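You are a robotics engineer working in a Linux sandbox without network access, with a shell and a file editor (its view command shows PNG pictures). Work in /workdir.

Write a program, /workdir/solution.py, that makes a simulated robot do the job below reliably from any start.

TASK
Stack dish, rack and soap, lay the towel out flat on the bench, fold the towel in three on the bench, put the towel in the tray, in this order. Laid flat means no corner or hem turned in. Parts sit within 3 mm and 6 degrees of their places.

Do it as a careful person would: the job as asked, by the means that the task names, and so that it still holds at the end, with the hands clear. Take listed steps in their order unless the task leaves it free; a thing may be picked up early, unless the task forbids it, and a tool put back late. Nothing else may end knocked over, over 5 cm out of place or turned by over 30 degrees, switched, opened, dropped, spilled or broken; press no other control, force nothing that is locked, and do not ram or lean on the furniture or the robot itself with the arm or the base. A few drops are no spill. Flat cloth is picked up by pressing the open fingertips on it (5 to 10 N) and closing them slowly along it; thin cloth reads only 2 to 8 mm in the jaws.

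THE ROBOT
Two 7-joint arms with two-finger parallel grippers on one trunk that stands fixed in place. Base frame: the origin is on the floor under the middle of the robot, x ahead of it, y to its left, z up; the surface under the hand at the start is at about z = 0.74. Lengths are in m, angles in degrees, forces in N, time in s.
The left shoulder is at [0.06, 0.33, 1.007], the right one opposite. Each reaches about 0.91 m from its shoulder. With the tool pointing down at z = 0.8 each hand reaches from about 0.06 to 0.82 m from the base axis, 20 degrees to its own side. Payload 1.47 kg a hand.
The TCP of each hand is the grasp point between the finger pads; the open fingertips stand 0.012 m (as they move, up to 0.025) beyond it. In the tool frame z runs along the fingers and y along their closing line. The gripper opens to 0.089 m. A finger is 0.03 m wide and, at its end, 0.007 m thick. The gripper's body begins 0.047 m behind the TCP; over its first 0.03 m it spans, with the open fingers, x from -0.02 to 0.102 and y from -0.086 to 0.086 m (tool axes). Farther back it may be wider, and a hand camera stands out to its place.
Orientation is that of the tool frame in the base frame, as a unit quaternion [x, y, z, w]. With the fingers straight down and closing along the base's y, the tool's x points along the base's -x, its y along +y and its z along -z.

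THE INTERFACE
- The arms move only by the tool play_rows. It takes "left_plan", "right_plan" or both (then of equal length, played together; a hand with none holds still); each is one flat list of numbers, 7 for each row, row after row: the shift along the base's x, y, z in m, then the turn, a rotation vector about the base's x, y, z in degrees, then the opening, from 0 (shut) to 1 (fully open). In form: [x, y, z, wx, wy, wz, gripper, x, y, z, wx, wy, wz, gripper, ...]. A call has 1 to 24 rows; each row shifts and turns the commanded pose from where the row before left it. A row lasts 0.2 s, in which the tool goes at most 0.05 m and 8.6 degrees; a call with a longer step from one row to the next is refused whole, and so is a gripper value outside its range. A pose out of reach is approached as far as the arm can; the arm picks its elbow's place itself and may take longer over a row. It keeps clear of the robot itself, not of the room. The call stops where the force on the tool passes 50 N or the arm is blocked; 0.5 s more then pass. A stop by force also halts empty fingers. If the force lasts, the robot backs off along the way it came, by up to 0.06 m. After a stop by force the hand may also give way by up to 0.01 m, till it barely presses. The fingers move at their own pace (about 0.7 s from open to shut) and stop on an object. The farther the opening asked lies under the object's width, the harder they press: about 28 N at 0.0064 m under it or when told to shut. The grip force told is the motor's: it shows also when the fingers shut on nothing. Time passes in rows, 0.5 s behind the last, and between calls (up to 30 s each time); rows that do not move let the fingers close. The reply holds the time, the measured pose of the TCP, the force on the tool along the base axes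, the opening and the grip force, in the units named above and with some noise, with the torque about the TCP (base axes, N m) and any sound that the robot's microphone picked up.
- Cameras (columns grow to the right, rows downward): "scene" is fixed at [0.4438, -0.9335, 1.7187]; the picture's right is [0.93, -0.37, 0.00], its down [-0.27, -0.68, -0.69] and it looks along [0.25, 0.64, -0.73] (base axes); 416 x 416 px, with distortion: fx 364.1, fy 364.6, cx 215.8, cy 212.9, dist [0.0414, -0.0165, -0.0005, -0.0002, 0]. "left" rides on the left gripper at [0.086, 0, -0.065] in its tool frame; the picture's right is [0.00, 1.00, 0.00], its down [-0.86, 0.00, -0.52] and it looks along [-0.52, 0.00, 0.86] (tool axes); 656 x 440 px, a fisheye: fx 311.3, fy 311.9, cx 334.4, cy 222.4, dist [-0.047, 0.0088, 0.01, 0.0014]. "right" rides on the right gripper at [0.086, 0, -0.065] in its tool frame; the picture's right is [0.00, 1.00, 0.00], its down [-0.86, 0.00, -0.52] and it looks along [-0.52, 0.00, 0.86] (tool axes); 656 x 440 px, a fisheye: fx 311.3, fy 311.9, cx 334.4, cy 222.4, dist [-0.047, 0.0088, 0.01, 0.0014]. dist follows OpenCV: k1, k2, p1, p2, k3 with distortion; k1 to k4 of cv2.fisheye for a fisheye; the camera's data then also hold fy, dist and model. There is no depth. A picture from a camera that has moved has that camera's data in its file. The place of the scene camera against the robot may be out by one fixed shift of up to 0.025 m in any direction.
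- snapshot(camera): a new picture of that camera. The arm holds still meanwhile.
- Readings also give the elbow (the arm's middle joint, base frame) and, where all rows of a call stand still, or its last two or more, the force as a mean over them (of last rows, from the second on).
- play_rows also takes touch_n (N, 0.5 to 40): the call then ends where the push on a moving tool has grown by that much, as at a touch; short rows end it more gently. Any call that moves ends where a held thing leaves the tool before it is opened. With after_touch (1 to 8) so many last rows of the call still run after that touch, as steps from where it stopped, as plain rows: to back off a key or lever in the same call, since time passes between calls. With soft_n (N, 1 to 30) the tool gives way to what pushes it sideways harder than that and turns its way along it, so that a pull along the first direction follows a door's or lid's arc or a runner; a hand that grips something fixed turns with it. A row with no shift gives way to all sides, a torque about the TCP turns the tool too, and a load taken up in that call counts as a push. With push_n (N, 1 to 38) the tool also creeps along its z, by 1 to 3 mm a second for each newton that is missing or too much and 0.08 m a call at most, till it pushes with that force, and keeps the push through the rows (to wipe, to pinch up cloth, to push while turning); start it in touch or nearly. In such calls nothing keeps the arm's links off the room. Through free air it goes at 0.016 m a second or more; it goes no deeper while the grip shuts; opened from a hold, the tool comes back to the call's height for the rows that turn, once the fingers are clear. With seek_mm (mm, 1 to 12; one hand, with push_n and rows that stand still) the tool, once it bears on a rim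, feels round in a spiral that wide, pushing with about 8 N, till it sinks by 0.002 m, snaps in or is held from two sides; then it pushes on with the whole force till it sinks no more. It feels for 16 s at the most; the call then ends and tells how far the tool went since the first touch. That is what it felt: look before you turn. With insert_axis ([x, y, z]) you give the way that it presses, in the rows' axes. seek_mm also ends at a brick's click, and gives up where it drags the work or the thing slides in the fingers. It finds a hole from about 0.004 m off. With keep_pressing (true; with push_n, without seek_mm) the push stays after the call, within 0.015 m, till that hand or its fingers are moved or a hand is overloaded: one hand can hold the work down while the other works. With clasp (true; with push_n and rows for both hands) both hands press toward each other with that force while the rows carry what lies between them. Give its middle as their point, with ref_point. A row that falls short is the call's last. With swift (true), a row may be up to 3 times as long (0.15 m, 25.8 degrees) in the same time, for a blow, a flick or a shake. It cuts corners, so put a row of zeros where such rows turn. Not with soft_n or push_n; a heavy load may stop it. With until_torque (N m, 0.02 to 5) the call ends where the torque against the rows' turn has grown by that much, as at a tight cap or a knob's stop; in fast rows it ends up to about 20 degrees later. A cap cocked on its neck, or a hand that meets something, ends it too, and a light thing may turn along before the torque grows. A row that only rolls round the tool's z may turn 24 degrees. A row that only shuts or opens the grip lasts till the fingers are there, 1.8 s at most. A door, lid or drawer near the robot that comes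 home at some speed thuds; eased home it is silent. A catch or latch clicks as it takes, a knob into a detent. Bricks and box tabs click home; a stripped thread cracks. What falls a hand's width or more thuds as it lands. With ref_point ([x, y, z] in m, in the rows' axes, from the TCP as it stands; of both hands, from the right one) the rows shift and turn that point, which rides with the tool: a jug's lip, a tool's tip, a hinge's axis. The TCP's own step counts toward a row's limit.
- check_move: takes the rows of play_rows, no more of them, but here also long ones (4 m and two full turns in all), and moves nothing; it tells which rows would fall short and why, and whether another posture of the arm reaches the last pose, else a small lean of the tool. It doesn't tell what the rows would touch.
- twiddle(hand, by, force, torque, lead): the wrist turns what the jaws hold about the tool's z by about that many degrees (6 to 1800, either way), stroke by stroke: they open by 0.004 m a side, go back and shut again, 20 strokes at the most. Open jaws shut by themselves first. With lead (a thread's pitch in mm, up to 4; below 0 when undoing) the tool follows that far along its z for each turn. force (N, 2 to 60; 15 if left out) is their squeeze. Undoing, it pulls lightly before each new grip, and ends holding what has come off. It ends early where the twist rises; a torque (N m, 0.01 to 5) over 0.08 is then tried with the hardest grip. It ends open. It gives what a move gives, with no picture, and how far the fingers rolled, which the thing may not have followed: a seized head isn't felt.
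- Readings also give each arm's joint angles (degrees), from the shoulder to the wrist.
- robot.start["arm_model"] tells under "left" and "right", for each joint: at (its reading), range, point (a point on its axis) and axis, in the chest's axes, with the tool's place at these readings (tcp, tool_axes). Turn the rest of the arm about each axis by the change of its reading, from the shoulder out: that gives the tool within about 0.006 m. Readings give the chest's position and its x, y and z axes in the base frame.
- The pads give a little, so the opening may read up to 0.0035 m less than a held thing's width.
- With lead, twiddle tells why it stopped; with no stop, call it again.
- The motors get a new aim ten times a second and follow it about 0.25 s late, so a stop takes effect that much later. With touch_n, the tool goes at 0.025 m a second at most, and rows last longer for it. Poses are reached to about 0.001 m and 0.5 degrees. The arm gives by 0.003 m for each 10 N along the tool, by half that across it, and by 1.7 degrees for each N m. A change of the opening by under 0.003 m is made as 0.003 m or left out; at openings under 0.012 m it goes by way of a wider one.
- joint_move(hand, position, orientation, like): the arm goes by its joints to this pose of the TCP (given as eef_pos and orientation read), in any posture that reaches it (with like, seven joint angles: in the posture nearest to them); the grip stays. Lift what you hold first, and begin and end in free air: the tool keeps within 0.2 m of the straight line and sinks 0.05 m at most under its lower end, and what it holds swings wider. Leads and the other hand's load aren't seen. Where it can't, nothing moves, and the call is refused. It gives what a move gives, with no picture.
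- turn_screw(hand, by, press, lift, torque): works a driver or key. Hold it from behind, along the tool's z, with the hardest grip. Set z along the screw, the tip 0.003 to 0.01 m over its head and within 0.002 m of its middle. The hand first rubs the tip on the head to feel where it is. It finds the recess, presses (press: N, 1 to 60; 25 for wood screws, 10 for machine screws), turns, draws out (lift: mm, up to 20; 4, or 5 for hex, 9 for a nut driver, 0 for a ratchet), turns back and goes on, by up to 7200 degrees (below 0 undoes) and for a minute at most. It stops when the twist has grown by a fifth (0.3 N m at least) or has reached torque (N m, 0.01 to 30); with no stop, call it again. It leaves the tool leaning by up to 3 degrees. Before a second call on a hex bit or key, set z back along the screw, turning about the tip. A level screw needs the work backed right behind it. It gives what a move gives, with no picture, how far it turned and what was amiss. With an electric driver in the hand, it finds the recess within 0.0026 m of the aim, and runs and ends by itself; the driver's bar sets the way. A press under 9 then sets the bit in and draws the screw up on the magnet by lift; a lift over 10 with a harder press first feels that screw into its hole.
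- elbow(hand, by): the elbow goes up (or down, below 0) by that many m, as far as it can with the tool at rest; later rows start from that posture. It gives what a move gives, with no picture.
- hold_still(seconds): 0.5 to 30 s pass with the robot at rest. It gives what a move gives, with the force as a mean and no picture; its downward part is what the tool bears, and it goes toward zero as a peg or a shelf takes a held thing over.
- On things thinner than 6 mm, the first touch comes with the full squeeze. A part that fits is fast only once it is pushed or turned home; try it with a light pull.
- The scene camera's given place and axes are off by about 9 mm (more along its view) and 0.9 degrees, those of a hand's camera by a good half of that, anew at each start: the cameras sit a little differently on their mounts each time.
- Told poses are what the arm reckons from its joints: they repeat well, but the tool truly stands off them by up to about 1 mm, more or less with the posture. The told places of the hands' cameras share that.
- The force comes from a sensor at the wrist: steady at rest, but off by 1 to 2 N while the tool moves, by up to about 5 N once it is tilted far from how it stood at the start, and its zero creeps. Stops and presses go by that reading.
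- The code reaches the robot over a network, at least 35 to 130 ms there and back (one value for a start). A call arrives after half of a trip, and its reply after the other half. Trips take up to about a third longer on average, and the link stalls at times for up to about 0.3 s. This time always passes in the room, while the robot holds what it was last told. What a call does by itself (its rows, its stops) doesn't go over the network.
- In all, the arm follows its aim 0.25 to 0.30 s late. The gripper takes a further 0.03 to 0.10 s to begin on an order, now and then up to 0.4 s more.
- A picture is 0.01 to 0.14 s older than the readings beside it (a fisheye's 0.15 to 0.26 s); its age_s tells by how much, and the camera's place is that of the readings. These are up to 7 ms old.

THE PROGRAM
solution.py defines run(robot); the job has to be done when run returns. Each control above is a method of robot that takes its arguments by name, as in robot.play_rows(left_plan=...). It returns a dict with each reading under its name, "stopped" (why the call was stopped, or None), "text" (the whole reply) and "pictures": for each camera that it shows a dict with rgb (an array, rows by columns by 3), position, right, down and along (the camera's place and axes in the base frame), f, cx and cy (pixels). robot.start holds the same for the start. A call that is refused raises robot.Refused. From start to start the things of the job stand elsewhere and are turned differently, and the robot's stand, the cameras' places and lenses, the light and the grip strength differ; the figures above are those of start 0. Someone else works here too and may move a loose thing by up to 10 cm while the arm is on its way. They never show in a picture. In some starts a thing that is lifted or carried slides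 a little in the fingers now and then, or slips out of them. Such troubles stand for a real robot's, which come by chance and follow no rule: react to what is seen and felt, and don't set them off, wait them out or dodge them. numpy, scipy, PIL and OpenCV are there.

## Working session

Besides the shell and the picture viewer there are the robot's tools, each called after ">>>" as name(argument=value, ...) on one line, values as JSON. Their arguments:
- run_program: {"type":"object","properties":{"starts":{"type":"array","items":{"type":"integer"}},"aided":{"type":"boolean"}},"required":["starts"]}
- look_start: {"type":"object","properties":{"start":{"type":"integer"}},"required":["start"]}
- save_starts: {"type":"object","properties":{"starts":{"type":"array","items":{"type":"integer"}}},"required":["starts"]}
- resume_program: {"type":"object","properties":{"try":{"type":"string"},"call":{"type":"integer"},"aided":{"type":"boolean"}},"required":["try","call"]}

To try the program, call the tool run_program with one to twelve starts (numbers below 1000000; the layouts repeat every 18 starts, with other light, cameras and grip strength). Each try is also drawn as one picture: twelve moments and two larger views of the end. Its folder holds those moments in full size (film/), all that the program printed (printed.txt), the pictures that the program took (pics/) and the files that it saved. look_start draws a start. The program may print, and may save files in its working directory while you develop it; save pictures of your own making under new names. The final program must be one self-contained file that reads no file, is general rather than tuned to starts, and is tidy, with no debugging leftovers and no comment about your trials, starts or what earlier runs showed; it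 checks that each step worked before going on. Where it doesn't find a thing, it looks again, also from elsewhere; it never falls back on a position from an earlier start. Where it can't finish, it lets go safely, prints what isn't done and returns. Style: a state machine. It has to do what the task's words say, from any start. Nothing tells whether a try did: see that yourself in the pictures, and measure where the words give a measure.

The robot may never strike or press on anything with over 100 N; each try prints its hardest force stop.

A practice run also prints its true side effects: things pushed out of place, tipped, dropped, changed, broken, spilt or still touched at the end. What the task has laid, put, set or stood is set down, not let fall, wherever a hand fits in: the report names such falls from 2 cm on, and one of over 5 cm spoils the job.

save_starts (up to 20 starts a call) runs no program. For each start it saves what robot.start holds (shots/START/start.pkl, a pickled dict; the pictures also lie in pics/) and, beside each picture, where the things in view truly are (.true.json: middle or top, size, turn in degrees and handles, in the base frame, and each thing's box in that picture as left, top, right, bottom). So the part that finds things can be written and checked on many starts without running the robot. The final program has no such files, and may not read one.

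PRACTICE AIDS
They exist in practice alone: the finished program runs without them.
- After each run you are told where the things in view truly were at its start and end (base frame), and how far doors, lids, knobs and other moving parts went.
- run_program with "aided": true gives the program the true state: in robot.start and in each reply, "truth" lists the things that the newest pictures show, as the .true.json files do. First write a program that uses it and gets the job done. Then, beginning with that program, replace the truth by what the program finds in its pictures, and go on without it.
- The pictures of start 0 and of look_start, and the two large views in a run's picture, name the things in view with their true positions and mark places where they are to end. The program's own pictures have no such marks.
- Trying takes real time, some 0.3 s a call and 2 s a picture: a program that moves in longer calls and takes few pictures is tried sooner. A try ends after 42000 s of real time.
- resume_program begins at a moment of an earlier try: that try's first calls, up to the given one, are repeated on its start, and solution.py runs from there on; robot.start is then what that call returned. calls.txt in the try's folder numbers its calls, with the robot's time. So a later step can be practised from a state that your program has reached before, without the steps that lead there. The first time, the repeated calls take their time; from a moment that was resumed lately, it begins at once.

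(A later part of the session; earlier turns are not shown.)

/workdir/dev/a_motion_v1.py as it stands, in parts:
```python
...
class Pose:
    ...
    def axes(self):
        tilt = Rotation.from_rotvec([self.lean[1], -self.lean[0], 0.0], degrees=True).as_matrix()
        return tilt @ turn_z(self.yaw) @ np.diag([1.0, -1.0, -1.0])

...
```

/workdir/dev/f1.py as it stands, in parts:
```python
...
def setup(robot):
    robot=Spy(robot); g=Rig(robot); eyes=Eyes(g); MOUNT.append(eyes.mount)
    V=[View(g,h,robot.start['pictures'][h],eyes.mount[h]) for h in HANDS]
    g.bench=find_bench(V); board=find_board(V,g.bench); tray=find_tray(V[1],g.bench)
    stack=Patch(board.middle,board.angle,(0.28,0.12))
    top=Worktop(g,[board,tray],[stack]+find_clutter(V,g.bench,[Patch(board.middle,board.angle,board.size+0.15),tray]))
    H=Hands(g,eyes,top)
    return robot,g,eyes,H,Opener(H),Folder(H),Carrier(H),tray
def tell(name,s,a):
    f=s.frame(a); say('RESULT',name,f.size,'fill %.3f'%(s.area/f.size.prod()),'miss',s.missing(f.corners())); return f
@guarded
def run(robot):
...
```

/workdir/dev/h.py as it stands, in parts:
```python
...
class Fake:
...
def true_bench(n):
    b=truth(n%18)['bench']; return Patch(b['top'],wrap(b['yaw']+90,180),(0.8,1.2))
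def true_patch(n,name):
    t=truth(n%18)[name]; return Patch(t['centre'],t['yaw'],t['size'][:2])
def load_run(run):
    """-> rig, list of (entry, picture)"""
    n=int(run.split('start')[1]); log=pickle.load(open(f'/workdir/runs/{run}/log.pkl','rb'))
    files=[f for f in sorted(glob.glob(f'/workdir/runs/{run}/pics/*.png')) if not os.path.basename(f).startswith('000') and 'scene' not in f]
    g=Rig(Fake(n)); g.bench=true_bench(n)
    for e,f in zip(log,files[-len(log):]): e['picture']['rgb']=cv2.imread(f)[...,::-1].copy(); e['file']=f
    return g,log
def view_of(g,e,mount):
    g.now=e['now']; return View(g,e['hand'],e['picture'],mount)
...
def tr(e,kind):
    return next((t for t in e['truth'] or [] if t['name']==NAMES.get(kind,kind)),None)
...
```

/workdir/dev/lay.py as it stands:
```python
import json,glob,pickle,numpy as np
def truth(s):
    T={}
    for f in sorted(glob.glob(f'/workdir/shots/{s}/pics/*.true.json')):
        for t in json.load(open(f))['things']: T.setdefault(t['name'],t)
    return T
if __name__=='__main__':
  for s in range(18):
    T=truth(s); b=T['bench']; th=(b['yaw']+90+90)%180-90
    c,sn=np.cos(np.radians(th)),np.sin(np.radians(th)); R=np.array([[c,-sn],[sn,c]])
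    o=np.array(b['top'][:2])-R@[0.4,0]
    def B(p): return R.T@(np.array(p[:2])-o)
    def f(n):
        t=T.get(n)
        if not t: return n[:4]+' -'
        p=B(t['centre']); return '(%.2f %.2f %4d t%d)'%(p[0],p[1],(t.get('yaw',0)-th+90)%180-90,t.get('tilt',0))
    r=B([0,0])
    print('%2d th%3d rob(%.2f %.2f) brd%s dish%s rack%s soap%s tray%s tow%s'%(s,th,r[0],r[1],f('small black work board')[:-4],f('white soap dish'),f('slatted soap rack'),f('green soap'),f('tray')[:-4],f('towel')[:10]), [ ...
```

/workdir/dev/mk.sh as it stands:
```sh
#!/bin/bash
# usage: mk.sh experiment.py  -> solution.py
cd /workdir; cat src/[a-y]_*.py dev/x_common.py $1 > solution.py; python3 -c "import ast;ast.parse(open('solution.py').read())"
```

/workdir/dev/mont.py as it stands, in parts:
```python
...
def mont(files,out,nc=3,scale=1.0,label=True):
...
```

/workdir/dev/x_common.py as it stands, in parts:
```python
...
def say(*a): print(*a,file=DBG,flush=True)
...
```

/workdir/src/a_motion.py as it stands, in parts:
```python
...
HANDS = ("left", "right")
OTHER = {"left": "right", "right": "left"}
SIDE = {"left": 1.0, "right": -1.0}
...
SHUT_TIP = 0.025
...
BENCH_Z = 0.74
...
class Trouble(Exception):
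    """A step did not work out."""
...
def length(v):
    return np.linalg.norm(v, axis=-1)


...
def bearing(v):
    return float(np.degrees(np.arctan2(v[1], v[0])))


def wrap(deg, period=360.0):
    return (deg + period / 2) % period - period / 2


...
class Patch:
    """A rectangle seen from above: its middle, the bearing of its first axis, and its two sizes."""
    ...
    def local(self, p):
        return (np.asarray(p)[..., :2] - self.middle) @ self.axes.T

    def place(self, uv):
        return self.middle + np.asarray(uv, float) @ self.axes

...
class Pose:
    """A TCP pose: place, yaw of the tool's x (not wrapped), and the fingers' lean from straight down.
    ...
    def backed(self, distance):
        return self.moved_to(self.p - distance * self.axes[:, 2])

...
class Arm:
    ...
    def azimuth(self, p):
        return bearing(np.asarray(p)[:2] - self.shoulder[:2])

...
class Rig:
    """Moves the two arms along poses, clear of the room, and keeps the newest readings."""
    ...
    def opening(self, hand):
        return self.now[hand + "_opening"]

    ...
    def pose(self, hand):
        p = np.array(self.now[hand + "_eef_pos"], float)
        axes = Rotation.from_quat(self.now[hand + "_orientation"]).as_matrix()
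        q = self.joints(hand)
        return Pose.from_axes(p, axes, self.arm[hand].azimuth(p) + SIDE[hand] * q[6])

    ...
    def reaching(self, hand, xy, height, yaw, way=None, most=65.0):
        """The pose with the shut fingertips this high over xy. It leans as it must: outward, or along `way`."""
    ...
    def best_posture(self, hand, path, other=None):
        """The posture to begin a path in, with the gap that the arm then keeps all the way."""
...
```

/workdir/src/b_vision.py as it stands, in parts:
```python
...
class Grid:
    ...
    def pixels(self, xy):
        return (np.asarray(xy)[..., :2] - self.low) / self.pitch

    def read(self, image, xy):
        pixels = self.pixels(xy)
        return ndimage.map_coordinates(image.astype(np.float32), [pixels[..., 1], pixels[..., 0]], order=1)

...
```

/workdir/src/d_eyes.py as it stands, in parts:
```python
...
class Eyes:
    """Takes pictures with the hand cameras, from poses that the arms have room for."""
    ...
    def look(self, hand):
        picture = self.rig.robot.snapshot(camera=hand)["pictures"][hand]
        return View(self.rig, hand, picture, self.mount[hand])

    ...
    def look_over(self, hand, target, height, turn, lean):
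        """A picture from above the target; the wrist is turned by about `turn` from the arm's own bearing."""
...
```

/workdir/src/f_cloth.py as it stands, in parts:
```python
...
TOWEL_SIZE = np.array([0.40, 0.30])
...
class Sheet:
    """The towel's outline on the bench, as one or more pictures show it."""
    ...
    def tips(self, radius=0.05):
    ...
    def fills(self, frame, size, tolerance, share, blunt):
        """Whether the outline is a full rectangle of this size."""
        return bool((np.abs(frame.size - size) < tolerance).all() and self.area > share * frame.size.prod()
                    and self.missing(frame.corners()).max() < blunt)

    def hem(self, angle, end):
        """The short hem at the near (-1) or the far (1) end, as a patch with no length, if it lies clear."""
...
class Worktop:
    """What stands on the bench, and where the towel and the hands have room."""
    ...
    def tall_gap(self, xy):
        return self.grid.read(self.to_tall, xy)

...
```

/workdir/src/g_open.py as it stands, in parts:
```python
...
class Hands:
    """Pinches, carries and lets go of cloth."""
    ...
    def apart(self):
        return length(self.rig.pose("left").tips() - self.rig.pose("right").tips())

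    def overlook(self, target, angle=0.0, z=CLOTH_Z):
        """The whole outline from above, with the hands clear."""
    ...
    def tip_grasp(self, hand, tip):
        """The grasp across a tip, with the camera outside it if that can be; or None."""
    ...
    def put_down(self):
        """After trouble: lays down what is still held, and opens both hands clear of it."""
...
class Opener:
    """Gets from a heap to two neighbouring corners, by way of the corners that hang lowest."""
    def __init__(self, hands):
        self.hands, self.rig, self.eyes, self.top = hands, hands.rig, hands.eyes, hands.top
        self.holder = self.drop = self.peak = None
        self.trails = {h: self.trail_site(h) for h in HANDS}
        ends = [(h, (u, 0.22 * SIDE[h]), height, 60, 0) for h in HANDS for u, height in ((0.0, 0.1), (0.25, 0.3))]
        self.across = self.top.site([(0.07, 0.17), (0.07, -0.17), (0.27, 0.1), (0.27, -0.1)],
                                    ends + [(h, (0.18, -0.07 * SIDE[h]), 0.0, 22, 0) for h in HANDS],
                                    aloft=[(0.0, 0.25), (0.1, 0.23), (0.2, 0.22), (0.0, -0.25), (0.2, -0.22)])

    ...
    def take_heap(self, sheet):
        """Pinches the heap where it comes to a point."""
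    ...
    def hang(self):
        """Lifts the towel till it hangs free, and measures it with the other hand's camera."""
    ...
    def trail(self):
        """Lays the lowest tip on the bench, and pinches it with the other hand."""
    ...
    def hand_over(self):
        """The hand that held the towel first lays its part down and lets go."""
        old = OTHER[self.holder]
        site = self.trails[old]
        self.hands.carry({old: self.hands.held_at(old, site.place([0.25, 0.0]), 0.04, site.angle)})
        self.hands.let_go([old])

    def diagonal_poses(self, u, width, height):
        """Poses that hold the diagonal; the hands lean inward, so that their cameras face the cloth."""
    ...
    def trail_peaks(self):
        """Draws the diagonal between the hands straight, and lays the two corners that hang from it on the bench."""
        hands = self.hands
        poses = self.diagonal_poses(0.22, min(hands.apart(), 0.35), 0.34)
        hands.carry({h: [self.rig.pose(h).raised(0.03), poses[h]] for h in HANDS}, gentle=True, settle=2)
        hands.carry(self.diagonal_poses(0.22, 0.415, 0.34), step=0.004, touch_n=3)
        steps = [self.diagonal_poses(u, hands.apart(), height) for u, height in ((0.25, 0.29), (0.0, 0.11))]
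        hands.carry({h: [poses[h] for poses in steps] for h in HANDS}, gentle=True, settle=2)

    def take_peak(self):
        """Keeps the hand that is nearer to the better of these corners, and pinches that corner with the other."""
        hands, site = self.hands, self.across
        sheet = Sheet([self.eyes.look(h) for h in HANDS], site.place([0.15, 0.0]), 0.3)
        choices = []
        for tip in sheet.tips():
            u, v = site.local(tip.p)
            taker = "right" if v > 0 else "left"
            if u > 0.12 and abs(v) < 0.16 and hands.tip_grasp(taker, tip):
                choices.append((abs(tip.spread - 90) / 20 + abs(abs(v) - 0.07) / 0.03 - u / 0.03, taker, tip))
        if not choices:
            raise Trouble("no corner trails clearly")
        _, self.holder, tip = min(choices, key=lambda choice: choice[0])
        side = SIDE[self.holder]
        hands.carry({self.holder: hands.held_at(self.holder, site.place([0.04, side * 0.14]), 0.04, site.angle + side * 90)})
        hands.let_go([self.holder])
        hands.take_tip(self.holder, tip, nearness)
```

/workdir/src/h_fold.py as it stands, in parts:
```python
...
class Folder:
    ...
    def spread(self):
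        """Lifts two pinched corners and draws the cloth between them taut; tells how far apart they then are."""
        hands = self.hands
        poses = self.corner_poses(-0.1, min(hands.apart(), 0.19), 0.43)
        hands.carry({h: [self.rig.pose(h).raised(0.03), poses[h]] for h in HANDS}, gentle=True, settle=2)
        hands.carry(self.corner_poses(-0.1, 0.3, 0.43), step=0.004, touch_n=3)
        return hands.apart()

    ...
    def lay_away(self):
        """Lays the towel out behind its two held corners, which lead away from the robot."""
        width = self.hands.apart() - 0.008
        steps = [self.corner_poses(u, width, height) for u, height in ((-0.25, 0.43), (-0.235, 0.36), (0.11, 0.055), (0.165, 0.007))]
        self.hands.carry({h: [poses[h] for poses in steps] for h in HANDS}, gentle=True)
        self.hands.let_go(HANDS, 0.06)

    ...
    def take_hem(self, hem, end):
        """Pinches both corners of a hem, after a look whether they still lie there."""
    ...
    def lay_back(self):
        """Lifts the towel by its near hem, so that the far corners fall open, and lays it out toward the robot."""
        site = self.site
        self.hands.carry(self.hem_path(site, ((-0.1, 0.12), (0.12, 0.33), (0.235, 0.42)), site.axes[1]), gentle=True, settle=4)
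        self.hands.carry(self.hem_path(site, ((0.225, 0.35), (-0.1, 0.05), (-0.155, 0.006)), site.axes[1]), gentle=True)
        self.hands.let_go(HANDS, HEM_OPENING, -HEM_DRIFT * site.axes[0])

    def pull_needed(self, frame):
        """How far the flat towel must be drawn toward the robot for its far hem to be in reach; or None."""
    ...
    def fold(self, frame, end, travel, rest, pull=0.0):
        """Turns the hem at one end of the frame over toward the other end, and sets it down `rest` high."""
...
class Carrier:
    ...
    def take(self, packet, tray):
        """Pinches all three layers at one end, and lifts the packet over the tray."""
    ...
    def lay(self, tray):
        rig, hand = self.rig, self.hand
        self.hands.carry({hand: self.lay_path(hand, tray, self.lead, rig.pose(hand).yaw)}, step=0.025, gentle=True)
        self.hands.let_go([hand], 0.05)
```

```bash
cd /workdir; cat dev/mont.py; for n in 0 1 2 4 5 6 7 9 12 16; do echo == $n; grep -E "DROP|TROUBLE|^> (trail_peaks|take_peak)" runs/021_start$n/debug.txt | tr '\n' ';'; echo; grep -A2 "^> take_peak" runs/021_start$n/debug.txt | tail -1;  grep -B2 "^> take_peak" runs/021_start$n/debug.txt | head -2 | cut -c1-110; done
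```

```text
import sys,cv2,numpy as np,os
def mont(files,out,nc=3,scale=1.0,label=True):
    ims=[]
    for f in files:
        im=cv2.imread(f) if isinstance(f,str) else f.copy()
        if scale!=1: im=cv2.resize(im,None,fx=scale,fy=scale,interpolation=cv2.INTER_AREA if scale<1 else cv2.INTER_CUBIC)
        if label and isinstance(f,str): cv2.putText(im,os.path.basename(f)[:-4],(3,14),0,0.5,(0,255,255),1)
        ims.append(im)
    H=max(i.shape[0] for i in ims);W=max(i.shape[1] for i in ims)
    nr=(len(ims)+nc-1)//nc
    M=np.zeros((H*nr,W*min(nc,len(ims)),3),np.uint8)
    for k,i in enumerate(ims): M[k//nc*H:k//nc*H+i.shape[0],k%nc*W:k%nc*W+i.shape[1]]=i
    cv2.imwrite(out,M)
if __name__=='__main__':
    mont(sys.argv[3:],'/workdir/pics/m.png',int(sys.argv[1]),float(sys.argv[2]))
== 0
DROP 0.3250000000000002;DROP 0.41200000000000025;> trail_peaks;> take_peak;< take_peak TROUBLE no corner trails clearly;
# 49 LOOK right [10] towel open 0.23 top 0.881 c [[0.423, -0.3, 0.838], [0.498, -0.138, 0.747], [0.344, 0.12, 0.832], [0.336, 0.024, 0.746]]
# 47 play_18 t120.5 l [0.3537, 0.1514, 0.8717] F [0.7, -2.1, -0.2] op 0.0116 26.9 q 21 -23 0 162 48 34 82 
# 47 play_18 t120.5 r [0.43, -0.2804, 0.871] F [-0.2, 2.1, -0.5] op 0.0073 19.4 q -10 -3 3 139 34 58 50 
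== 1
DROP 0.3400000000000002;DROP 0.49600000000000033;> trail_peaks;> take_peak;< take_peak TROUBLE no corner trails clearly;
# 49 LOOK right [10] towel open 0.32 top 0.884 c [[0.328, -0.233, 0.851], [0.451, -0.066, 0.746], [0.344, 0.266, 0.861], [0.453, 0.088, 0.743]]
# 47 play_18 t116.8 l [0.3393, 0.2346, 0.8715] F [-0.2, -0.4, -0.3] op 0.0055 17.5 q -15 -27 15 161 45 56 58 
# 47 play_18 t116.8 r [0.3394, -0.205, 0.8713] F [0.0, 0.1, -0.1] op 0.0051 24.5 q 15 -26 -7 162 38 45 70 
== 2
DROP 0.3760000000000002;DROP 0.4750000000000003;> trail_peaks;> take_peak;< take_peak TROUBLE no corner trails clearly;
# 49 LOOK right [10] towel open 0.26 top 0.882 c [[0.349, -0.224, 0.863], [0.422, 0.009, 0.749], [0.345, 0.261, 0.834], [0.475, 0.09, 0.743]]
# 47 play_18 t114.2 l [0.3512, 0.2429, 0.8712] F [0.3, -0.8, -0.2] op 0.0085 18.2 q 1 -23 -2 160 38 50 62 
# 47 play_18 t114.2 r [0.351, -0.1964, 0.8717] F [0.0, 0.8, -0.2] op 0.0072 3.9 q 16 -23 -7 160 39 45 70 
== 4
DROP 0.3700000000000002;DROP 0.4660000000000003;> trail_peaks;> take_peak;< take_peak TROUBLE no corner trails clearly;
# 57 LOOK right [10] towel open 0.18 top 0.900 c [[0.338, -0.344, 0.849], [0.368, -0.278, 0.763], [0.268, 0.081, 0.854], [0.368, -0.063, 0.743]]
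# 55 play_18 t130.8 l [0.2686, 0.0644, 0.8722] F [0.7, -2.9, 0.4] op 0.0067 18.2 q -5 -48 53 165 81 53 74 
# 55 play_18 t130.8 r [0.3426, -0.352, 0.8717] F [-1.2, 3.1, -0.3] op 0.01 25.4 q -2 -17 -20 151 22 62 45 
== 5
DROP 0.38800000000000023;DROP 0.4750000000000003;> trail_peaks;> take_peak;< take_peak TROUBLE no corner trails clearly;
# 52 LOOK right [10] towel open 0.29 top 0.889 c [[0.346, -0.296, 0.846], [0.468, -0.151, 0.743], [0.353, 0.171, 0.848], [0.448, -0.017, 0.744]]
# 50 play_18 t112.8 l [0.3461, 0.1428, 0.8708] F [0.1, -1.1, -0.1] op 0.0055 17.7 q 18 -21 2 159 47 40 74 
# 50 play_18 t112.8 r [0.3466, -0.2986, 0.8713] F [0.0, -0.5, -0.2] op 0.0061 8.2 q 8 -24 -22 158 26 53 61 
== 6
DROP 0.40000000000000024;DROP 0.5020000000000003;> trail_peaks;> take_peak;< take_peak TROUBLE no corner trails clearly;
# 55 LOOK right [10] towel open 0.24 top 0.894 c [[0.345, -0.363, 0.857], [0.405, -0.182, 0.754], [0.296, 0.124, 0.851], [0.407, -0.054, 0.743]]
# 53 play_18 t122.8 l [0.3052, 0.0967, 0.8723] F [0.0, -0.7, -0.1] op 0.0056 15.1 q -40 -72 65 161 89 90 69 
# 53 play_18 t122.8 r [0.3431, -0.3404, 0.8716] F [0.6, 0.2, -0.6] op 0.0087 14.2 q -4 -19 -15 154 25 59 50 
== 7
DROP 0.3700000000000002;DROP 0.49600000000000033;> trail_peaks;< trail_peaks TROUBLE the left arm has no room for a move;
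== 9
DROP 0.28300000000000014;DROP 0.38200000000000023;DROP 0.38800000000000023;DROP 0.3490000000000002;> trail_peaks;< trail_peaks TROUBLE the towel has slipped out;
== 12
DROP 0.3490000000000002;DROP 0.4360000000000003;> trail_peaks;> take_peak;< take_peak TROUBLE no corner trails clearly;
# 49 LOOK right [10] towel open 0.26 top 0.881 c [[0.434, -0.302, 0.856], [0.529, -0.126, 0.746], [0.389, 0.19, 0.862], [0.482, -0.018, 0.744]]
# 47 play_18 t109.7 l [0.3905, 0.1638, 0.8719] F [-0.5, -0.5, -0.1] op 0.0053 19.7 q 22 -15 -7 154 44 38 75 
# 47 play_18 t109.7 r [0.4287, -0.275, 0.8716] F [-0.5, 0.2, -1.6] op 0.0077 25.9 q 2 -5 -8 142 35 55 55 
== 16
DROP 0.3460000000000002;DROP 0.4840000000000003;> trail_peaks;> take_peak;< take_peak TROUBLE no corner trails clearly;
# 50 LOOK right [10] towel open 0.27 top 0.880 c [[0.49, -0.257, 0.833], [0.534, -0.071, 0.749], [0.323, 0.197, 0.87], [0.468, 0.023, 0.753]]
# 48 play_18 t111.2 l [0.3305, 0.177, 0.8712] F [1.1, 0.7, 0.3] op 0.0052 17.6 q 36 -37 -19 173 27 25 105 
# 48 play_18 t111.2 r [0.4807, -0.2372, 0.8718] F [0.4, 0.4, -0.3] op 0.0064 23.9 q -9 8 9 125 31 61 50 
```

```bash
cd /workdir; fs=""; for n in 0 1 2 4 5 6 12 16; do fs="$fs $(ls runs/021_start$n/pics/*.png | tail -2 | tr '\n' ' ')"; done; python3 dev/mont.py 4 0.6 $fs
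```

```text
(no output)
```

View /workdir/pics/m.png

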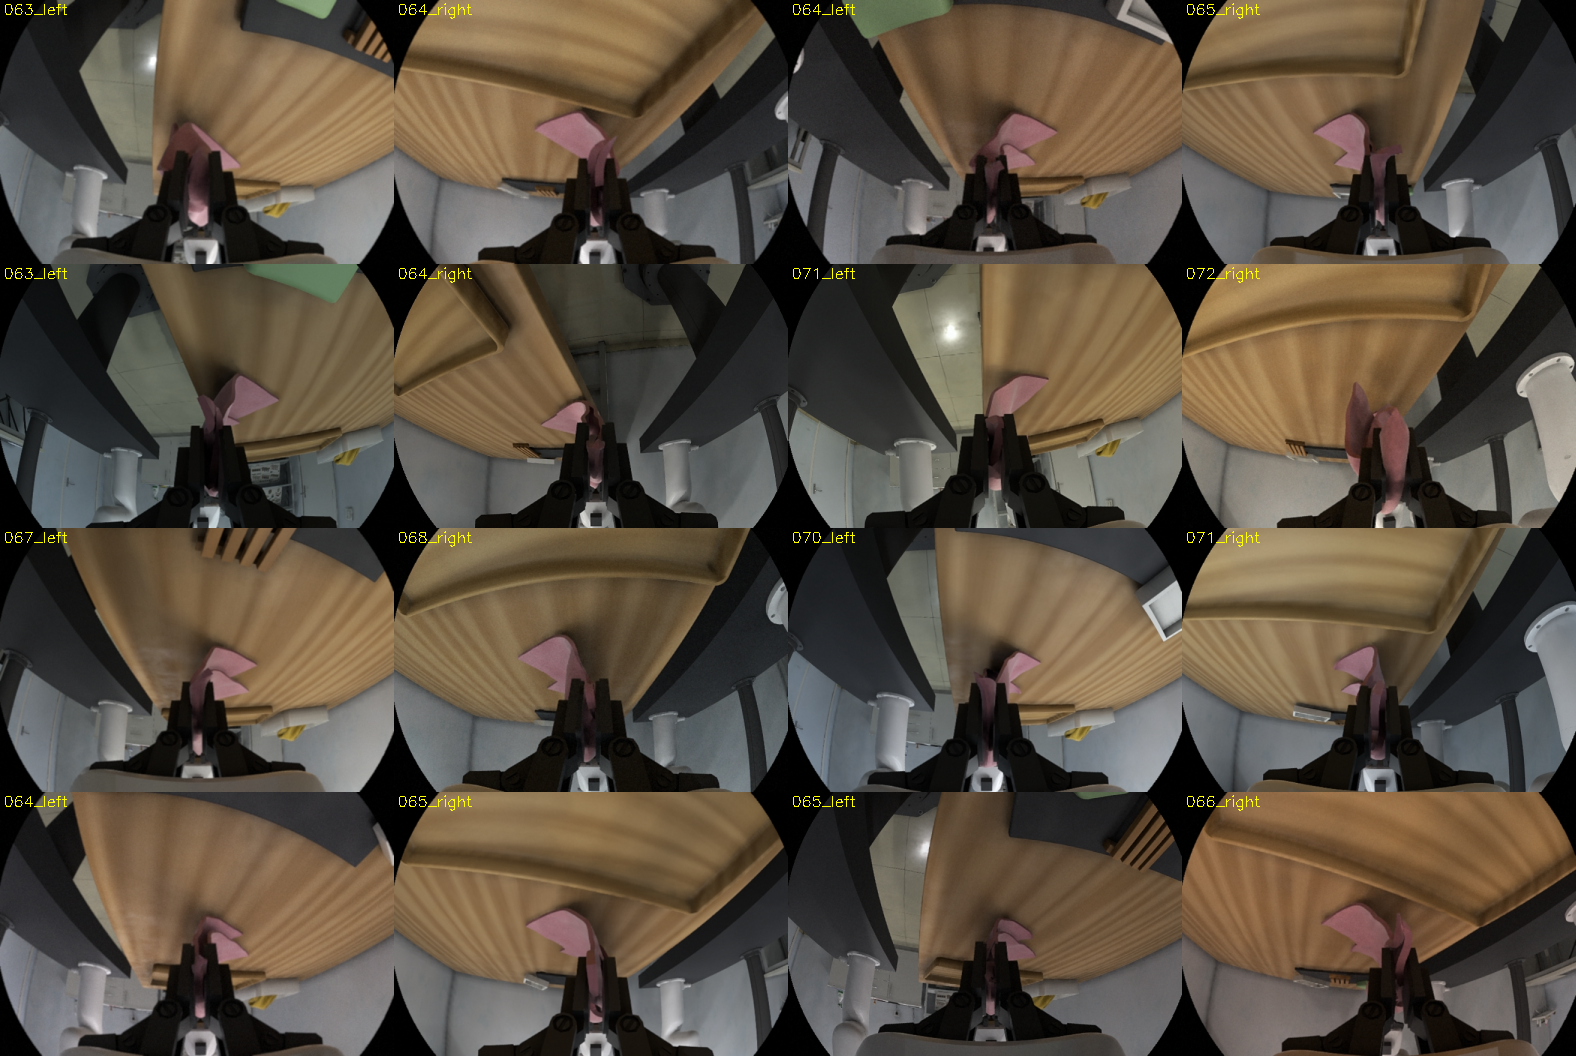

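```bash
cd /workdir; cat > dev/p1.py <<'E'
exec(open('/workdir/dev/h.py').read())
ims=[]
for n in (0,1,2,4,5,6,12,16):
    g,log=load_run(f'021_start{n}')
    es=log[-2:]
    V=[view_of(g,e,np.zeros(6)) for e in es]
    l,r=(g.pose(h).tips() for h in HANDS)
    site=Patch((l+r)/2,bearing(l-r)-90,(0,0))
    s=Sheet(V,site.place([0.1,0]),0.27)
    c=np.array(tr(es[1],'towel')['own_corners'])
    print(n,'true',[(site.local(p).round(3).tolist(),p[2]) for p in c[[1,3]]])
    im=np.where(s.mask,200,np.where(s.seen,80,0)).astype(np.uint8); im=cv2.cvtColor(im,cv2.COLOR_GRAY2BGR)
    for t in s.tips(): print('   ',site.local(t.p),round(wrap(bearing(t.out)-site.angle)),round(t.spread)); cv2.circle(im,tuple(s.grid.pixels(t.p).astype(int)),4,(0,255,0),1)
    for p in c: cv2.circle(im,tuple(s.grid.pixels(p).astype(int)),2,(0,0,255),-1)
    ims.append(im[::-1].copy())
mont(ims,'/workdir/pics/m.png',4,1.2)
E
python3 dev/p1.py; tail -22 runs/021_start7/debug.txt | cut -c1-200; grep -v "^#" runs/021_start9/debug.txt | cut -c1-150 | tail -50; grep LOOK runs/021_start9/debug.txt | cut -c1-200
```

```text
0 true [([0.092, -0.091], np.float64(0.747)), ([-0.04, 0.097], np.float64(0.746))]
    [-0.018  0.104] 88 100
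    [ 0.017 -0.134] -109 107
    [ 0.092 -0.092] -15 112
    [-0.032 -0.058] -163 138
    [-0.052  0.025] -159 136
1 true [([0.112, -0.081], np.float64(0.746)), ([0.114, 0.073], np.float64(0.743))]
    [ 0.04  -0.128] -98 85
    [ 0.104 -0.07 ] -17 92
    [0.108 0.078] 8 97
    [0.032 0.132] 106 100
2 true [([0.071, -0.014], np.float64(0.749)), ([0.124, 0.067], np.float64(0.743))]
    [0.05  0.138] 95 79
    [ 0.018 -0.062] -102 102
    [0.116 0.056] 11 109
    [-0.002  0.08 ] 153 113
4 true [([0.038, -0.143], np.float64(0.763)), ([0.076, 0.069], np.float64(0.743))]
    [-0.009 -0.044] -93 75
    [0.079 0.085] 12 105
    [0.039 0.112] 91 124
5 true [([0.122, -0.073], np.float64(0.743)), ([0.102, 0.061], np.float64(0.744))]
    [ 0.038 -0.142] -106 89
    [0.018 0.118] 114 96
    [ 0.108 -0.066] -12 104
    [0.09 0.06] 0 104
6 true [([0.075, -0.067], np.float64(0.754)), ([0.088, 0.061], np.float64(0.743))]
    [ 0.014 -0.117] -116 84
    [0.042 0.099] 105 93
    [-0.024  0.025] 159 91
    [0.086 0.065] 7 109
    [ 0.074 -0.074] -13 121
12 true [([0.113, -0.081], np.float64(0.746)), ([0.075, 0.031], np.float64(0.744))]
    [0.011 0.102] 105 90
    [ 0.106 -0.069] -17 106
    [ 0.045 -0.122] -85 109
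    [0.07  0.045] 14 134
16 true [([0.107, -0.082], np.float64(0.749)), ([0.077, 0.029], np.float64(0.753))]
    [ 0.097 -0.078] -11 86
    [0.018 0.096] 109 90
    [ 0.031 -0.132] -95 99
    [-0.025 -0.099] -128 110
    [0.07  0.045] 6 130
# 41 play_6 t88.2 r [0.4547, -0.1131, 0.8303] F [0.1, -0.2, -0.1] op 0.0748 0.1 q 16 8 11 131 -2 40 95 
# 42 LOOK right [8] towel open 0.18 top 1.108 c [[0.476, -0.14, 0.745], [0.427, 0.112, 0.755], [0.463, 0.115, 1.108], [0.476, 0.046, 0.848]]
> pinch {right:pose[ 0.4581 -0.1138  0.765 ] y-67 l[-0.  0.]} 0.0750
# 43 play_4 t89.8 r [0.4573, -0.1133, 0.7898] F [0.1, -0.3, 0.1] op 0.0748 0.1 q 17 14 10 132 -5 33 99 
# 44 play_5 t91.4 r [0.4587, -0.1141, 0.7654] F [0.2, -0.2, 0.1] T [0.04, 0.03, 0.0] op 0.0748 0.1 q 17 18 10 132 -5 30 99 touch_n=4 
# 45 play_13 t96.4 r [0.4615, -0.1123, 0.7672] F [0.9, 0.4, 8.0] op 0.0087 27.8 q 18 18 10 132 -5 29 99 push_n=7.0 
# 46 play_3 t97.6 r [0.4582, -0.1142, 0.7829] F [0.2, -0.2, -0.2] op 0.0087 27.5 q 17 15 10 132 -4 32 98 
< pinch True
> trail_peaks
# 47 play_18 t101.9 l [0.5209, 0.1111, 1.1016] F [0.2, -0.1, 0.0] op 0.0053 18.1 q 28 -3 -14 105 29 69 101 
# 47 play_18 t101.9 r [0.5529, -0.2619, 1.1021] F [0.1, 0.1, -0.4] op 0.0087 27.9 q -1 3 -3 94 27 85 76 
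# 48 play_9 t104.3 l [0.5185, 0.143, 1.1012] F [0.4, -1.3, 0.0] T [0.08, 0.01, -0.09] op 0.0053 19.0 q 26 -5 -16 107 28 71 98 touch_n=3 
# 48 play_9 t104.3 r [0.5561, -0.2942, 1.1014] F [0.0, 0.8, -0.3] T [-0.02, 0.0, 0.16] op 0.0087 27.7 q -3 4 -5 92 27 87 73 touch_n=3 
< trail_peaks TROUBLE the left arm has no room for a move
> put_down
# 49 play_19 t108.8 l [0.4992, 0.0305, 0.7963] F [1.0, -0.3, 2.0] op 0.0053 17.6 q 36 25 -2 113 1 41 127 
# 49 play_19 t108.8 r [0.4986, -0.1496, 0.7957] F [0.1, -0.2, 1.1] op 0.0084 27.4 q 13 16 9 127 -4 36 110 
> let_go (left, right)
# 50 play_4 t110.4 l [0.4994, 0.0308, 0.7958] F [0.5, 0.1, 1.0] op 0.04 0.1 q 36 25 -2 113 2 41 127 
# 50 play_4 t110.4 r [0.4983, -0.1499, 0.7958] F [0.0, -0.2, 0.2] op 0.04 0.1 q 13 16 9 127 -4 36 110 
# 51 play_4 t111.9 l [0.4995, 0.0307, 0.8752] F [0.0, -0.3, -0.5] op 0.04 0.1 q 37 17 -3 110 1 52 128 
# 51 play_4 t111.9 r [0.4979, -0.15, 0.8757] F [0.1, -0.1, 0.0] op 0.04 0.1 q 12 7 9 124 -1 48 108 
> overlook [ 0.5205 -0.0183]
< overlook sheet patch[ 0.5631 -0.0008] a63.4 [0.2113 0.171 ] area 0.202
> take_heap sheet patch[ 0.5631 -0.0008] a63.4 [0.2113 0.171 ] area 0.202
> take_tip right tip[ 0.592 -0.125] o-74 s99 
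> pinch {right:pose[ 0.578  -0.0827  0.765 ] y-69 l[-0.  0.]} 0.0750
< pinch True
> hang
DROP 0.28300000000000014
> trail
> take_tip left tip[0.526 0.01 ] o90 s90 
> pinch {left:pose[0.5113 0.0342 0.765 ] y-39 l[ 0. -0.]} 0.0750
< pinch True
> hand_over
> let_go (right)
> hang
DROP 0.38200000000000023
> trail
> take_tip right tip[ 0.541 -0.139] o-90 s90 
> pinch {right:pose[ 0.5451 -0.0942  0.765 ] y-71 l[-0.  0.]} 0.0750
< pinch True
> hand_over
> let_go (left)
> hang
DROP 0.38800000000000023
> trail
> take_tip left tip[0.526 0.01 ] o90 s90 
> pinch {left:pose[ 0.5853 -0.0346  0.765 ] y85 l[-0. -0.]} 0.0750
< pinch True
> hand_over
> let_go (right)
> hang
DROP 0.3490000000000002
> trail
> take_tip right tip[ 0.541 -0.139] o-90 s90 
> pinch {right:pose[ 0.5486 -0.0877  0.765 ] y-73 l[-0.  0.]} 0.0750
< pinch True
> hand_over
> let_go (left)
> trail_peaks
< trail_peaks TROUBLE the towel has slipped out
> put_down
> let_go (right)
# 4 LOOK left [0] towel open 0.19 top 0.820 c [[0.549, -0.098, 0.743], [0.607, -0.011, 0.743], [0.591, 0.107, 0.743], [0.545, -0.061, 0.799]]
# 7 LOOK right [1] towel open 0.19 top 0.820 c [[0.549, -0.098, 0.743], [0.607, -0.011, 0.743], [0.591, 0.107, 0.743], [0.545, -0.061, 0.799]]
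# 9 LOOK right [2] towel open 0.19 top 0.820 c [[0.549, -0.098, 0.743], [0.607, -0.011, 0.743], [0.591, 0.107, 0.743], [0.545, -0.061, 0.799]]
# 18 LOOK left [3] towel open 0.12 top 1.303 c [[0.533, 0.043, 1.243], [0.579, 0.066, 1.186], [0.583, 0.086, 0.988], [0.491, 0.023, 1.017]]
# 22 LOOK left [4] towel open 0.29 top 0.913 c [[0.527, -0.249, 0.847], [0.586, -0.245, 0.753], [0.541, 0.08, 0.743], [0.445, -0.092, 0.743]]
# 24 LOOK left [5] towel open 0.29 top 0.913 c [[0.527, -0.249, 0.847], [0.586, -0.245, 0.753], [0.541, 0.08, 0.743], [0.445, -0.092, 0.743]]
# 35 LOOK right [6] towel open 0.09 top 1.287 c [[0.579, -0.176, 0.866], [0.541, -0.249, 0.96], [0.557, -0.178, 1.249], [0.594, -0.229, 1.14]]
# 38 LOOK right [7] towel open 0.24 top 0.991 c [[0.559, -0.133, 0.743], [0.54, -0.098, 0.751], [0.55, 0.12, 0.946], [0.601, 0.073, 0.822]]
# 40 LOOK right [8] towel open 0.24 top 0.991 c [[0.559, -0.133, 0.743], [0.54, -0.098, 0.751], [0.55, 0.12, 0.946], [0.601, 0.073, 0.822]]
# 52 LOOK left [9] towel open 0.12 top 1.293 c [[0.528, 0.007, 1.275], [0.516, 0.047, 1.285], [0.555, 0.03, 0.935], [0.469, 0.024, 0.955]]
# 56 LOOK left [10] towel open 0.22 top 0.999 c [[0.535, -0.278, 0.993], [0.525, -0.236, 0.996], [0.556, -0.086, 0.743], [0.494, -0.158, 0.743]]
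# 58 LOOK left [11] towel open 0.22 top 0.999 c [[0.535, -0.278, 0.993], [0.525, -0.236, 0.996], [0.556, -0.086, 0.743], [0.494, -0.158, 0.743]]
# 69 LOOK right [12] towel open 0.09 top 1.298 c [[0.556, -0.229, 0.927], [0.564, -0.233, 0.98], [0.547, -0.206, 1.235], [0.501, -0.185, 1.172]]
# 72 LOOK right [13] towel open 0.26 top 0.973 c [[0.56, -0.127, 0.744], [0.567, -0.082, 0.752], [0.554, 0.081, 0.888], [0.513, 0.116, 0.833]]
# 74 LOOK right [14] towel open 0.26 top 0.973 c [[0.56, -0.127, 0.744], [0.567, -0.082, 0.752], [0.554, 0.082, 0.888], [0.513, 0.116, 0.833]]
```

View /workdir/pics/m.png

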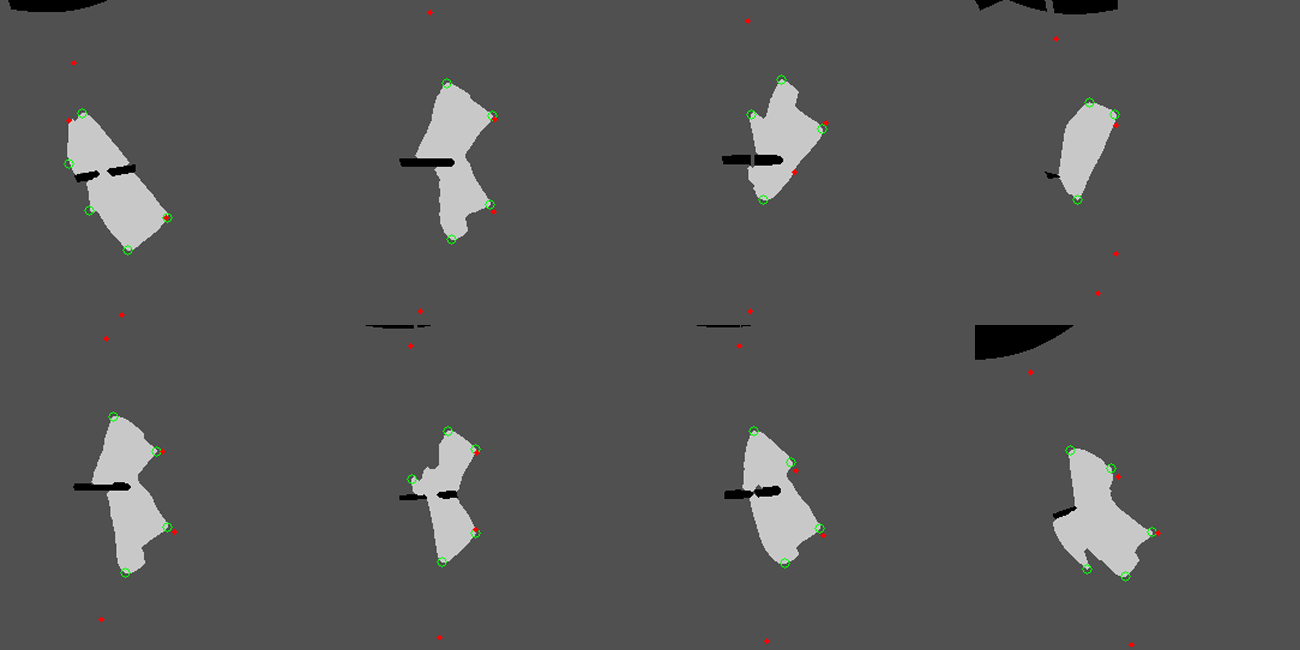

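```bash
cd /workdir; python3 - <<'E'
import re
p='src/g_open.py'; s=open(p).read()
s=s.replace("""for u, height in ((0.0, 0.1), (0.25, 0.3))]
        self.across = self.top.site([(0.07, 0.17), (0.07, -0.17), (0.27, 0.1), (0.27, -0.1)],
                                    ends + [(h, (0.18, -0.07 * SIDE[h]), 0.0, 22, 0) for h in HANDS],
                                    aloft=[(0.0, 0.25), (0.1, 0.23), (0.2, 0.22), (0.0, -0.25), (0.2, -0.22)])""",
"""for u, height in ((-0.08, 0.1), (0.18, 0.3))]
        self.across = self.top.site([(0.02, 0.16), (0.02, -0.16), (0.15, 0.11), (0.15, -0.11)],
                                    ends + [(h, (0.11, -0.07 * SIDE[h]), 0.0, 0, None) for h in HANDS],
                                    aloft=[(u, v) for u in (0.0, 0.1) for v in (-0.25, 0.25)])""")
s=s.replace("self.diagonal_poses(0.22, min(hands.apart(), 0.35), 0.34)","self.diagonal_poses(0.17, min(hands.apart(), 0.35), 0.36)")
s=s.replace("self.diagonal_poses(0.22, 0.415, 0.34)","self.diagonal_poses(0.17, 0.415, 0.36)")
s=s.replace("((0.25, 0.29), (0.0, 0.11))","((0.19, 0.24), (0.0, 0.09))")
s=s.replace("""            if u > 0.12 and abs(v) < 0.16 and hands.tip_grasp(taker, tip):
                choices.append((abs(tip.spread - 90) / 20 + abs(abs(v) - 0.07) / 0.03 - u / 0.03, taker, tip))""",
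"""            if u > 0.06 and 0.02 < abs(v) < 0.13 and tip.out @ site.axes[0] > 0.7 and hands.tip_grasp(taker, tip):
                doubled = self.rig.opening(OTHER[taker]) > 0.0095
                choices.append((abs(tip.spread - 90) / 20 + abs(abs(v) - 0.07) / 0.03 - u / 0.02 + doubled, taker, tip))""")
s=s.replace("site.place([0.15, 0.0]), 0.3)","site.place([0.1, 0.0]), 0.3)")
open(p,'w').write(s)
s=open('dev/f1.py').read()
s=s[:s.index('@guarded')]+'''def open_up(H,O,F,s):
    O.take_heap(s)
    for k in range(4):
        O.hang(); say('DROP',O.drop)
        O.trail()
        if O.drop>0.42: break
        O.hand_over()
    else: raise Trouble('no corner')
    O.trail_peaks(); O.take_peak()
    d=F.spread()
    if d>0.285: raise Trouble('long')
    F.lay_away()
@guarded
def run(robot):
    robot,g,eyes,H,O,F,C,tray=setup(robot); a=H.site.angle
    try:
        for k in range(4):
            s=H.overlook(H.site.middle,a); f=tell('pass%d'%k,s,a); hem=s.hem(a,-1)
            if s.fills(f,TOWEL_SIZE,0.025,0.93,0.025): break
            if k==3 or g.now['clock']>260: raise Trouble('not flat')
            try:
                if hem is None or s.area<0.07: open_up(H,O,F,s)
                else: F.take_hem(hem,-1); F.lay_back()
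            except Trouble as e:
                print('trouble',e); H.put_down()
        pull=F.pull_needed(f)
        F.fold(f,-1,0.185,0.011,pull)
        s=H.overlook(f.place([0.067-pull,0]),f.angle); f=tell('fold1',s,f.angle)
        F.fold(f,1,f.size[0]-0.095,0.019)
        s=H.overlook(f.place([-0.067,0]),f.angle,BENCH_Z+0.015); f=tell('fold2',s,f.angle)
        C.take(s.box,tray); eyes.look(C.hand); C.lay(tray)
        eyes.look_over(C.hand,tray.middle,0.36,0,16)
        print('done')
    except Trouble as e:
        print('trouble',e); H.put_down()
'''
open('dev/f1.py','w').write(s)
E
cat > dev/s3.py <<'E'
exec(open('/workdir/dev/h.py').read())
for n in range(18):
    g=Rig(Fake(n)); eyes=Eyes(g); g.bench=true_bench(n)
    board=true_patch(n,'small black work board'); tray=[true_patch(n,k) for k in truth(n) if 'tray' in k][0]
    top=Worktop(g,[board,tray],[Patch(board.middle,board.angle,(0.28,0.12))])
    H=Hands(g,eyes,top); O=Opener(H)
    print(n,*['%s a%.0f r%.3f s%.3f |'%(s.middle,s.angle,s.room,s.spare) for s in (H.site,O.across)])
E
python3 dev/s3.py; dev/mk.sh dev/f1.py
```

```text
Traceback (most recent call last):
  File "/workdir/dev/s3.py", line 4, in <module>
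    board=true_patch(n,'small black work board'); tray=[true_patch(n,k) for k in truth(n) if 'tray' in k][0]
                                                        ~~~~~~~~~~^^^^^
  File "<string>", line 14, in true_patch
KeyError: 'centre'
```

```bash
cd /workdir; sed -n 1,12p dev/s2.py | cut -c1-220; cat dev/lay.py | head -20
```

```text
exec(open('/workdir/dev/h.py').read())
def setup(s):
    g=Rig(Fake(s)); b=g.bench=true_bench(s); t=truth(s)['tray inside']; T=Patch(t['top'],t['yaw']+90,TRAY_SIZE); B=true_patch(s,NAMES['board'])
    B=Patch(B.middle,B.angle+90,B.size[::-1])
    top=Worktop(g,[T,B],[Patch(B.middle,B.angle,(0.28,0.12)),Patch(b.place([0.22,-0.43]),b.angle,(0.36,0.3))])
    H=Hands(g,Eyes(g),top); return g,H,Folder(H),Carrier(H),T
if __name__=='__main__':
  for s in range(18):
    g,H,F,C,T=setup(s); f=Patch(H.site.middle,H.site.angle,TOWEL_SIZE); t0=time.time()
    G=F.hem_grasps(Patch(f.place([-0.2,0]),f.angle,(0,0.3)),-1); pull=F.pull_needed(f)
    G2=F.hem_grasps(Patch(f.place([0.2-(pull or 0),0]),f.angle,(0,0.3)),1)
    sh=lambda G:None if G is None else ' '.join('y%.0f l%.0f g%.0f'%(p.yaw-f.angle,length(p.lean),1000*g.best_posture(h,[p.raised(0.07),p])[1]) for h,p in G.items())
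import json,glob,pickle,numpy as np
def truth(s):
    T={}
    for f in sorted(glob.glob(f'/workdir/shots/{s}/pics/*.true.json')):
        for t in json.load(open(f))['things']: T.setdefault(t['name'],t)
    return T
if __name__=='__main__':
  for s in range(18):
    T=truth(s); b=T['bench']; th=(b['yaw']+90+90)%180-90
    c,sn=np.cos(np.radians(th)),np.sin(np.radians(th)); R=np.array([[c,-sn],[sn,c]])
    o=np.array(b['top'][:2])-R@[0.4,0]
    def B(p): return R.T@(np.array(p[:2])-o)
    def f(n):
        t=T.get(n)
        if not t: return n[:4]+' -'
        p=B(t['centre']); return '(%.2f %.2f %4d t%d)'%(p[0],p[1],(t.get('yaw',0)-th+90)%180-90,t.get('tilt',0))
    r=B([0,0])
    print('%2d th%3d rob(%.2f %.2f) brd%s dish%s rack%s soap%s tray%s tow%s'%(s,th,r[0],r[1],f('small black work board')[:-4],f('white soap dish'),f('slatted soap rack'),f('green soap'),f('tray')[:-4],f('towel')[:10]), [n for n in T if n not in('bench','small black work board','white soap dish','slatted soap rack','green soap','tray','towel','tray inside')])
```

```bash
cd /workdir; cat > dev/s3.py <<'E'
__name__='x'; exec(open('/workdir/dev/s2.py').read())
for n in range(18):
    g,H,F,C,T=setup(n); O=Opener(H); out=[]
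    H.flip={'left':0.,'right':0.}
    for h in HANDS:
        path=[]
        for u,z in ((0.17,0.36),(0.19,0.24),(0,0.09)):
            site=O.across; xy=site.place([u,SIDE[h]*0.21]); rest=g.arm[h].azimuth(xy)
            pose=g.reaching(h,xy,z,np.clip(site.angle+SIDE[h]*90,rest-140,rest+140),site.axes[0])
            lean=pose.lean-SIDE[h]*site.axes[1]*max(30-length(pose.lean),0)
            path.append(Pose(pose.tips(),pose.yaw,lean).backed(SHUT_TIP))
        out.append('%s g%.0f l%.0f'%(h[0],1000*g.best_posture(h,path)[1],length(path[0].lean)))
    print(n,*['%s a%.0f r%.3f s%.3f |'%(s.middle,s.angle,s.room,s.spare) for s in (H.site,O.across)],*out)
E
python3 dev/s3.py
```

```text
0 [ 0.562 -0.015] a0 r0.048 s0.090 | [0.474 0.011] a-50 r0.061 s0.086 | l g79 l42 r g-1 l30
1 [0.507 0.015] a0 r0.061 s0.084 | [0.428 0.001] a0 r0.049 s0.084 | l g71 l22 r g80 l22
2 [0.608 0.085] a0 r0.033 s0.060 | [0.416 0.024] a0 r0.043 s0.077 | l g84 l30 r g109 l30
3 [0.547 0.428] a-40 r0.023 s0.004 | [ 0.495 -0.011] a25 r0.001 s0.039 | l g64 l30 r g-86 l24
4 [ 0.549 -0.092] a0 r0.073 s0.083 | [ 0.347 -0.155] a5 r0.050 s0.031 | l g61 l30 r g90 l30
5 [ 0.496 -0.011] a0 r0.060 s0.081 | [ 0.345 -0.098] a20 r0.061 s0.085 | l g-2 l30 r g44 l21
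6 [ 0.531 -0.075] a0 r0.061 s0.074 | [ 0.442 -0.023] a-45 r0.061 s0.076 | l g65 l45 r g-13 l30
7 [ 0.539 -0.068] a0 r0.071 s0.081 | [ 0.4  -0.05] a-40 r0.056 s0.077 | l g-1000 l28 r g-57 l30
8 [ 0.513 -0.062] a0 r0.070 s0.062 | [ 0.343 -0.066] a-35 r0.068 s0.084 | l g47 l25 r g-44 l30
9 [ 0.552 -0.014] a0 r0.060 s0.080 | [ 0.395 -0.055] a5 r0.020 s0.075 | l g62 l30 r g95 l30
10 [ 0.558 -0.041] a0 r0.062 s0.081 | [ 0.379 -0.07 ] a10 r0.063 s0.079 | l g50 l30 r g81 l30
11 [ 0.559 -0.035] a0 r0.061 s0.081 | [ 0.4   -0.053] a0 r0.038 s0.066 | l g53 l30 r g107 l30
12 [ 0.517 -0.023] a-5 r0.058 s0.086 | [ 0.409 -0.092] a40 r0.062 s0.081 | l g7 l30 r g63 l42
13 [0.584 0.041] a0 r0.055 s0.080 | [ 0.42  -0.016] a0 r0.033 s0.080 | l g77 l30 r g116 l30
14 [ 0.578 -0.014] a0 r0.062 s0.083 | [ 0.391 -0.074] a5 r0.037 s0.064 | l g61 l30 r g118 l30
15 [ 0.547 -0.106] a-5 r0.061 s0.075 | [ 0.349 -0.146] a10 r0.055 s0.042 | l g52 l30 r g45 l25
16 [0.508 0.024] a0 r0.037 s0.083 | [0.448 0.015] a-30 r0.046 s0.082 | l g58 l32 r g18 l30
17 [0.549 0.042] a5 r0.060 s0.081 | [ 0.417 -0.019] a0 r0.052 s0.080 | l g65 l24 r g115 l30
```

```bash
cd /workdir; cat > dev/s3.py <<'E'
__name__='x'; exec(open('/workdir/dev/s2.py').read())
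for n in range(18):
    g,H,F,C,T=setup(n); out=[]
    for u0 in (-0.05,-0.1):
      site=Patch(H.site.place([u0,0]),H.site.angle,(0,0))
      for h in HANDS:
        path=[]
        for u,z in ((0.17,0.36),(0.19,0.24),(0,0.1)):
            xy=site.place([u,SIDE[h]*0.21]); rest=g.arm[h].azimuth(xy)
            pose=g.reaching(h,xy,z,np.clip(site.angle+SIDE[h]*90,rest-140,rest+140),site.axes[0])
            lean=pose.lean-SIDE[h]*site.axes[1]*max(30-length(pose.lean),0)
            path.append(Pose(pose.tips(),pose.yaw,lean).backed(SHUT_TIP))
        out.append('%s g%.0f l%.0f tall%.3f'%(h[0],1000*g.best_posture(h,path)[1],length(path[0].lean),H.top.tall_gap(site.place([[u,SIDE[h]*0.19] for u in (0,0.05,0.1)])).min()))
    print(n,*out,sep=' | ')
E
python3 dev/s3.py
```

```text
0 | l g75 l21 tall0.040 | r g67 l24 tall0.178 | l g93 l25 tall0.034 | r g68 l22 tall0.212
1 | l g66 l24 tall0.104 | r g71 l22 tall0.157 | l g70 l22 tall0.104 | r g87 l24 tall0.201
2 | l g61 l28 tall0.076 | r g135 l22 tall0.200 | l g59 l22 tall0.065 | r g154 l22 tall0.247
3 | l g-1000 l60 tall0.177 | r g-1000 l65 tall0.294 | l g-1000 l60 tall0.131 | r g-1000 l65 tall0.250
4 | l g64 l22 tall0.065 | r g68 l25 tall0.160 | l g56 l22 tall0.059 | r g69 l22 tall0.195
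5 | l g73 l24 tall0.029 | r g65 l24 tall0.193 | l g70 l22 tall0.035 | r g70 l22 tall0.224
6 | l g61 l24 tall0.036 | r g65 l24 tall0.185 | l g74 l22 tall0.036 | r g70 l22 tall0.217
7 | l g71 l22 tall0.066 | r g64 l25 tall0.166 | l g72 l22 tall0.060 | r g70 l21 tall0.199
8 | l g60 l28 tall0.074 | r g65 l30 tall0.160 | l g58 l22 tall0.065 | r g68 l22 tall0.187
9 | l g62 l24 tall0.049 | r g75 l22 tall0.198 | l g65 l22 tall0.046 | r g92 l24 tall0.237
10 | l g66 l24 tall0.097 | r g71 l22 tall0.169 | l g70 l22 tall0.097 | r g87 l24 tall0.211
11 | l g64 l24 tall0.072 | r g71 l22 tall0.182 | l g56 l22 tall0.076 | r g87 l24 tall0.222
12 | l g72 l22 tall0.032 | r g64 l22 tall0.207 | l g80 l22 tall0.034 | r g73 l22 tall0.238
13 | l g62 l25 tall0.054 | r g79 l21 tall0.195 | l g65 l21 tall0.049 | r g95 l25 tall0.237
14 | l g66 l24 tall0.050 | r g71 l22 tall0.182 | l g70 l22 tall0.046 | r g87 l24 tall0.222
15 | l g63 l22 tall0.031 | r g64 l25 tall0.190 | l g62 l24 tall0.041 | r g66 l21 tall0.217
16 | l g74 l22 tall0.031 | r g70 l21 tall0.203 | l g86 l28 tall0.018 | r g85 l25 tall0.241
17 | l g62 l24 tall0.074 | r g75 l22 tall0.184 | l g65 l22 tall0.072 | r g92 l24 tall0.225
```

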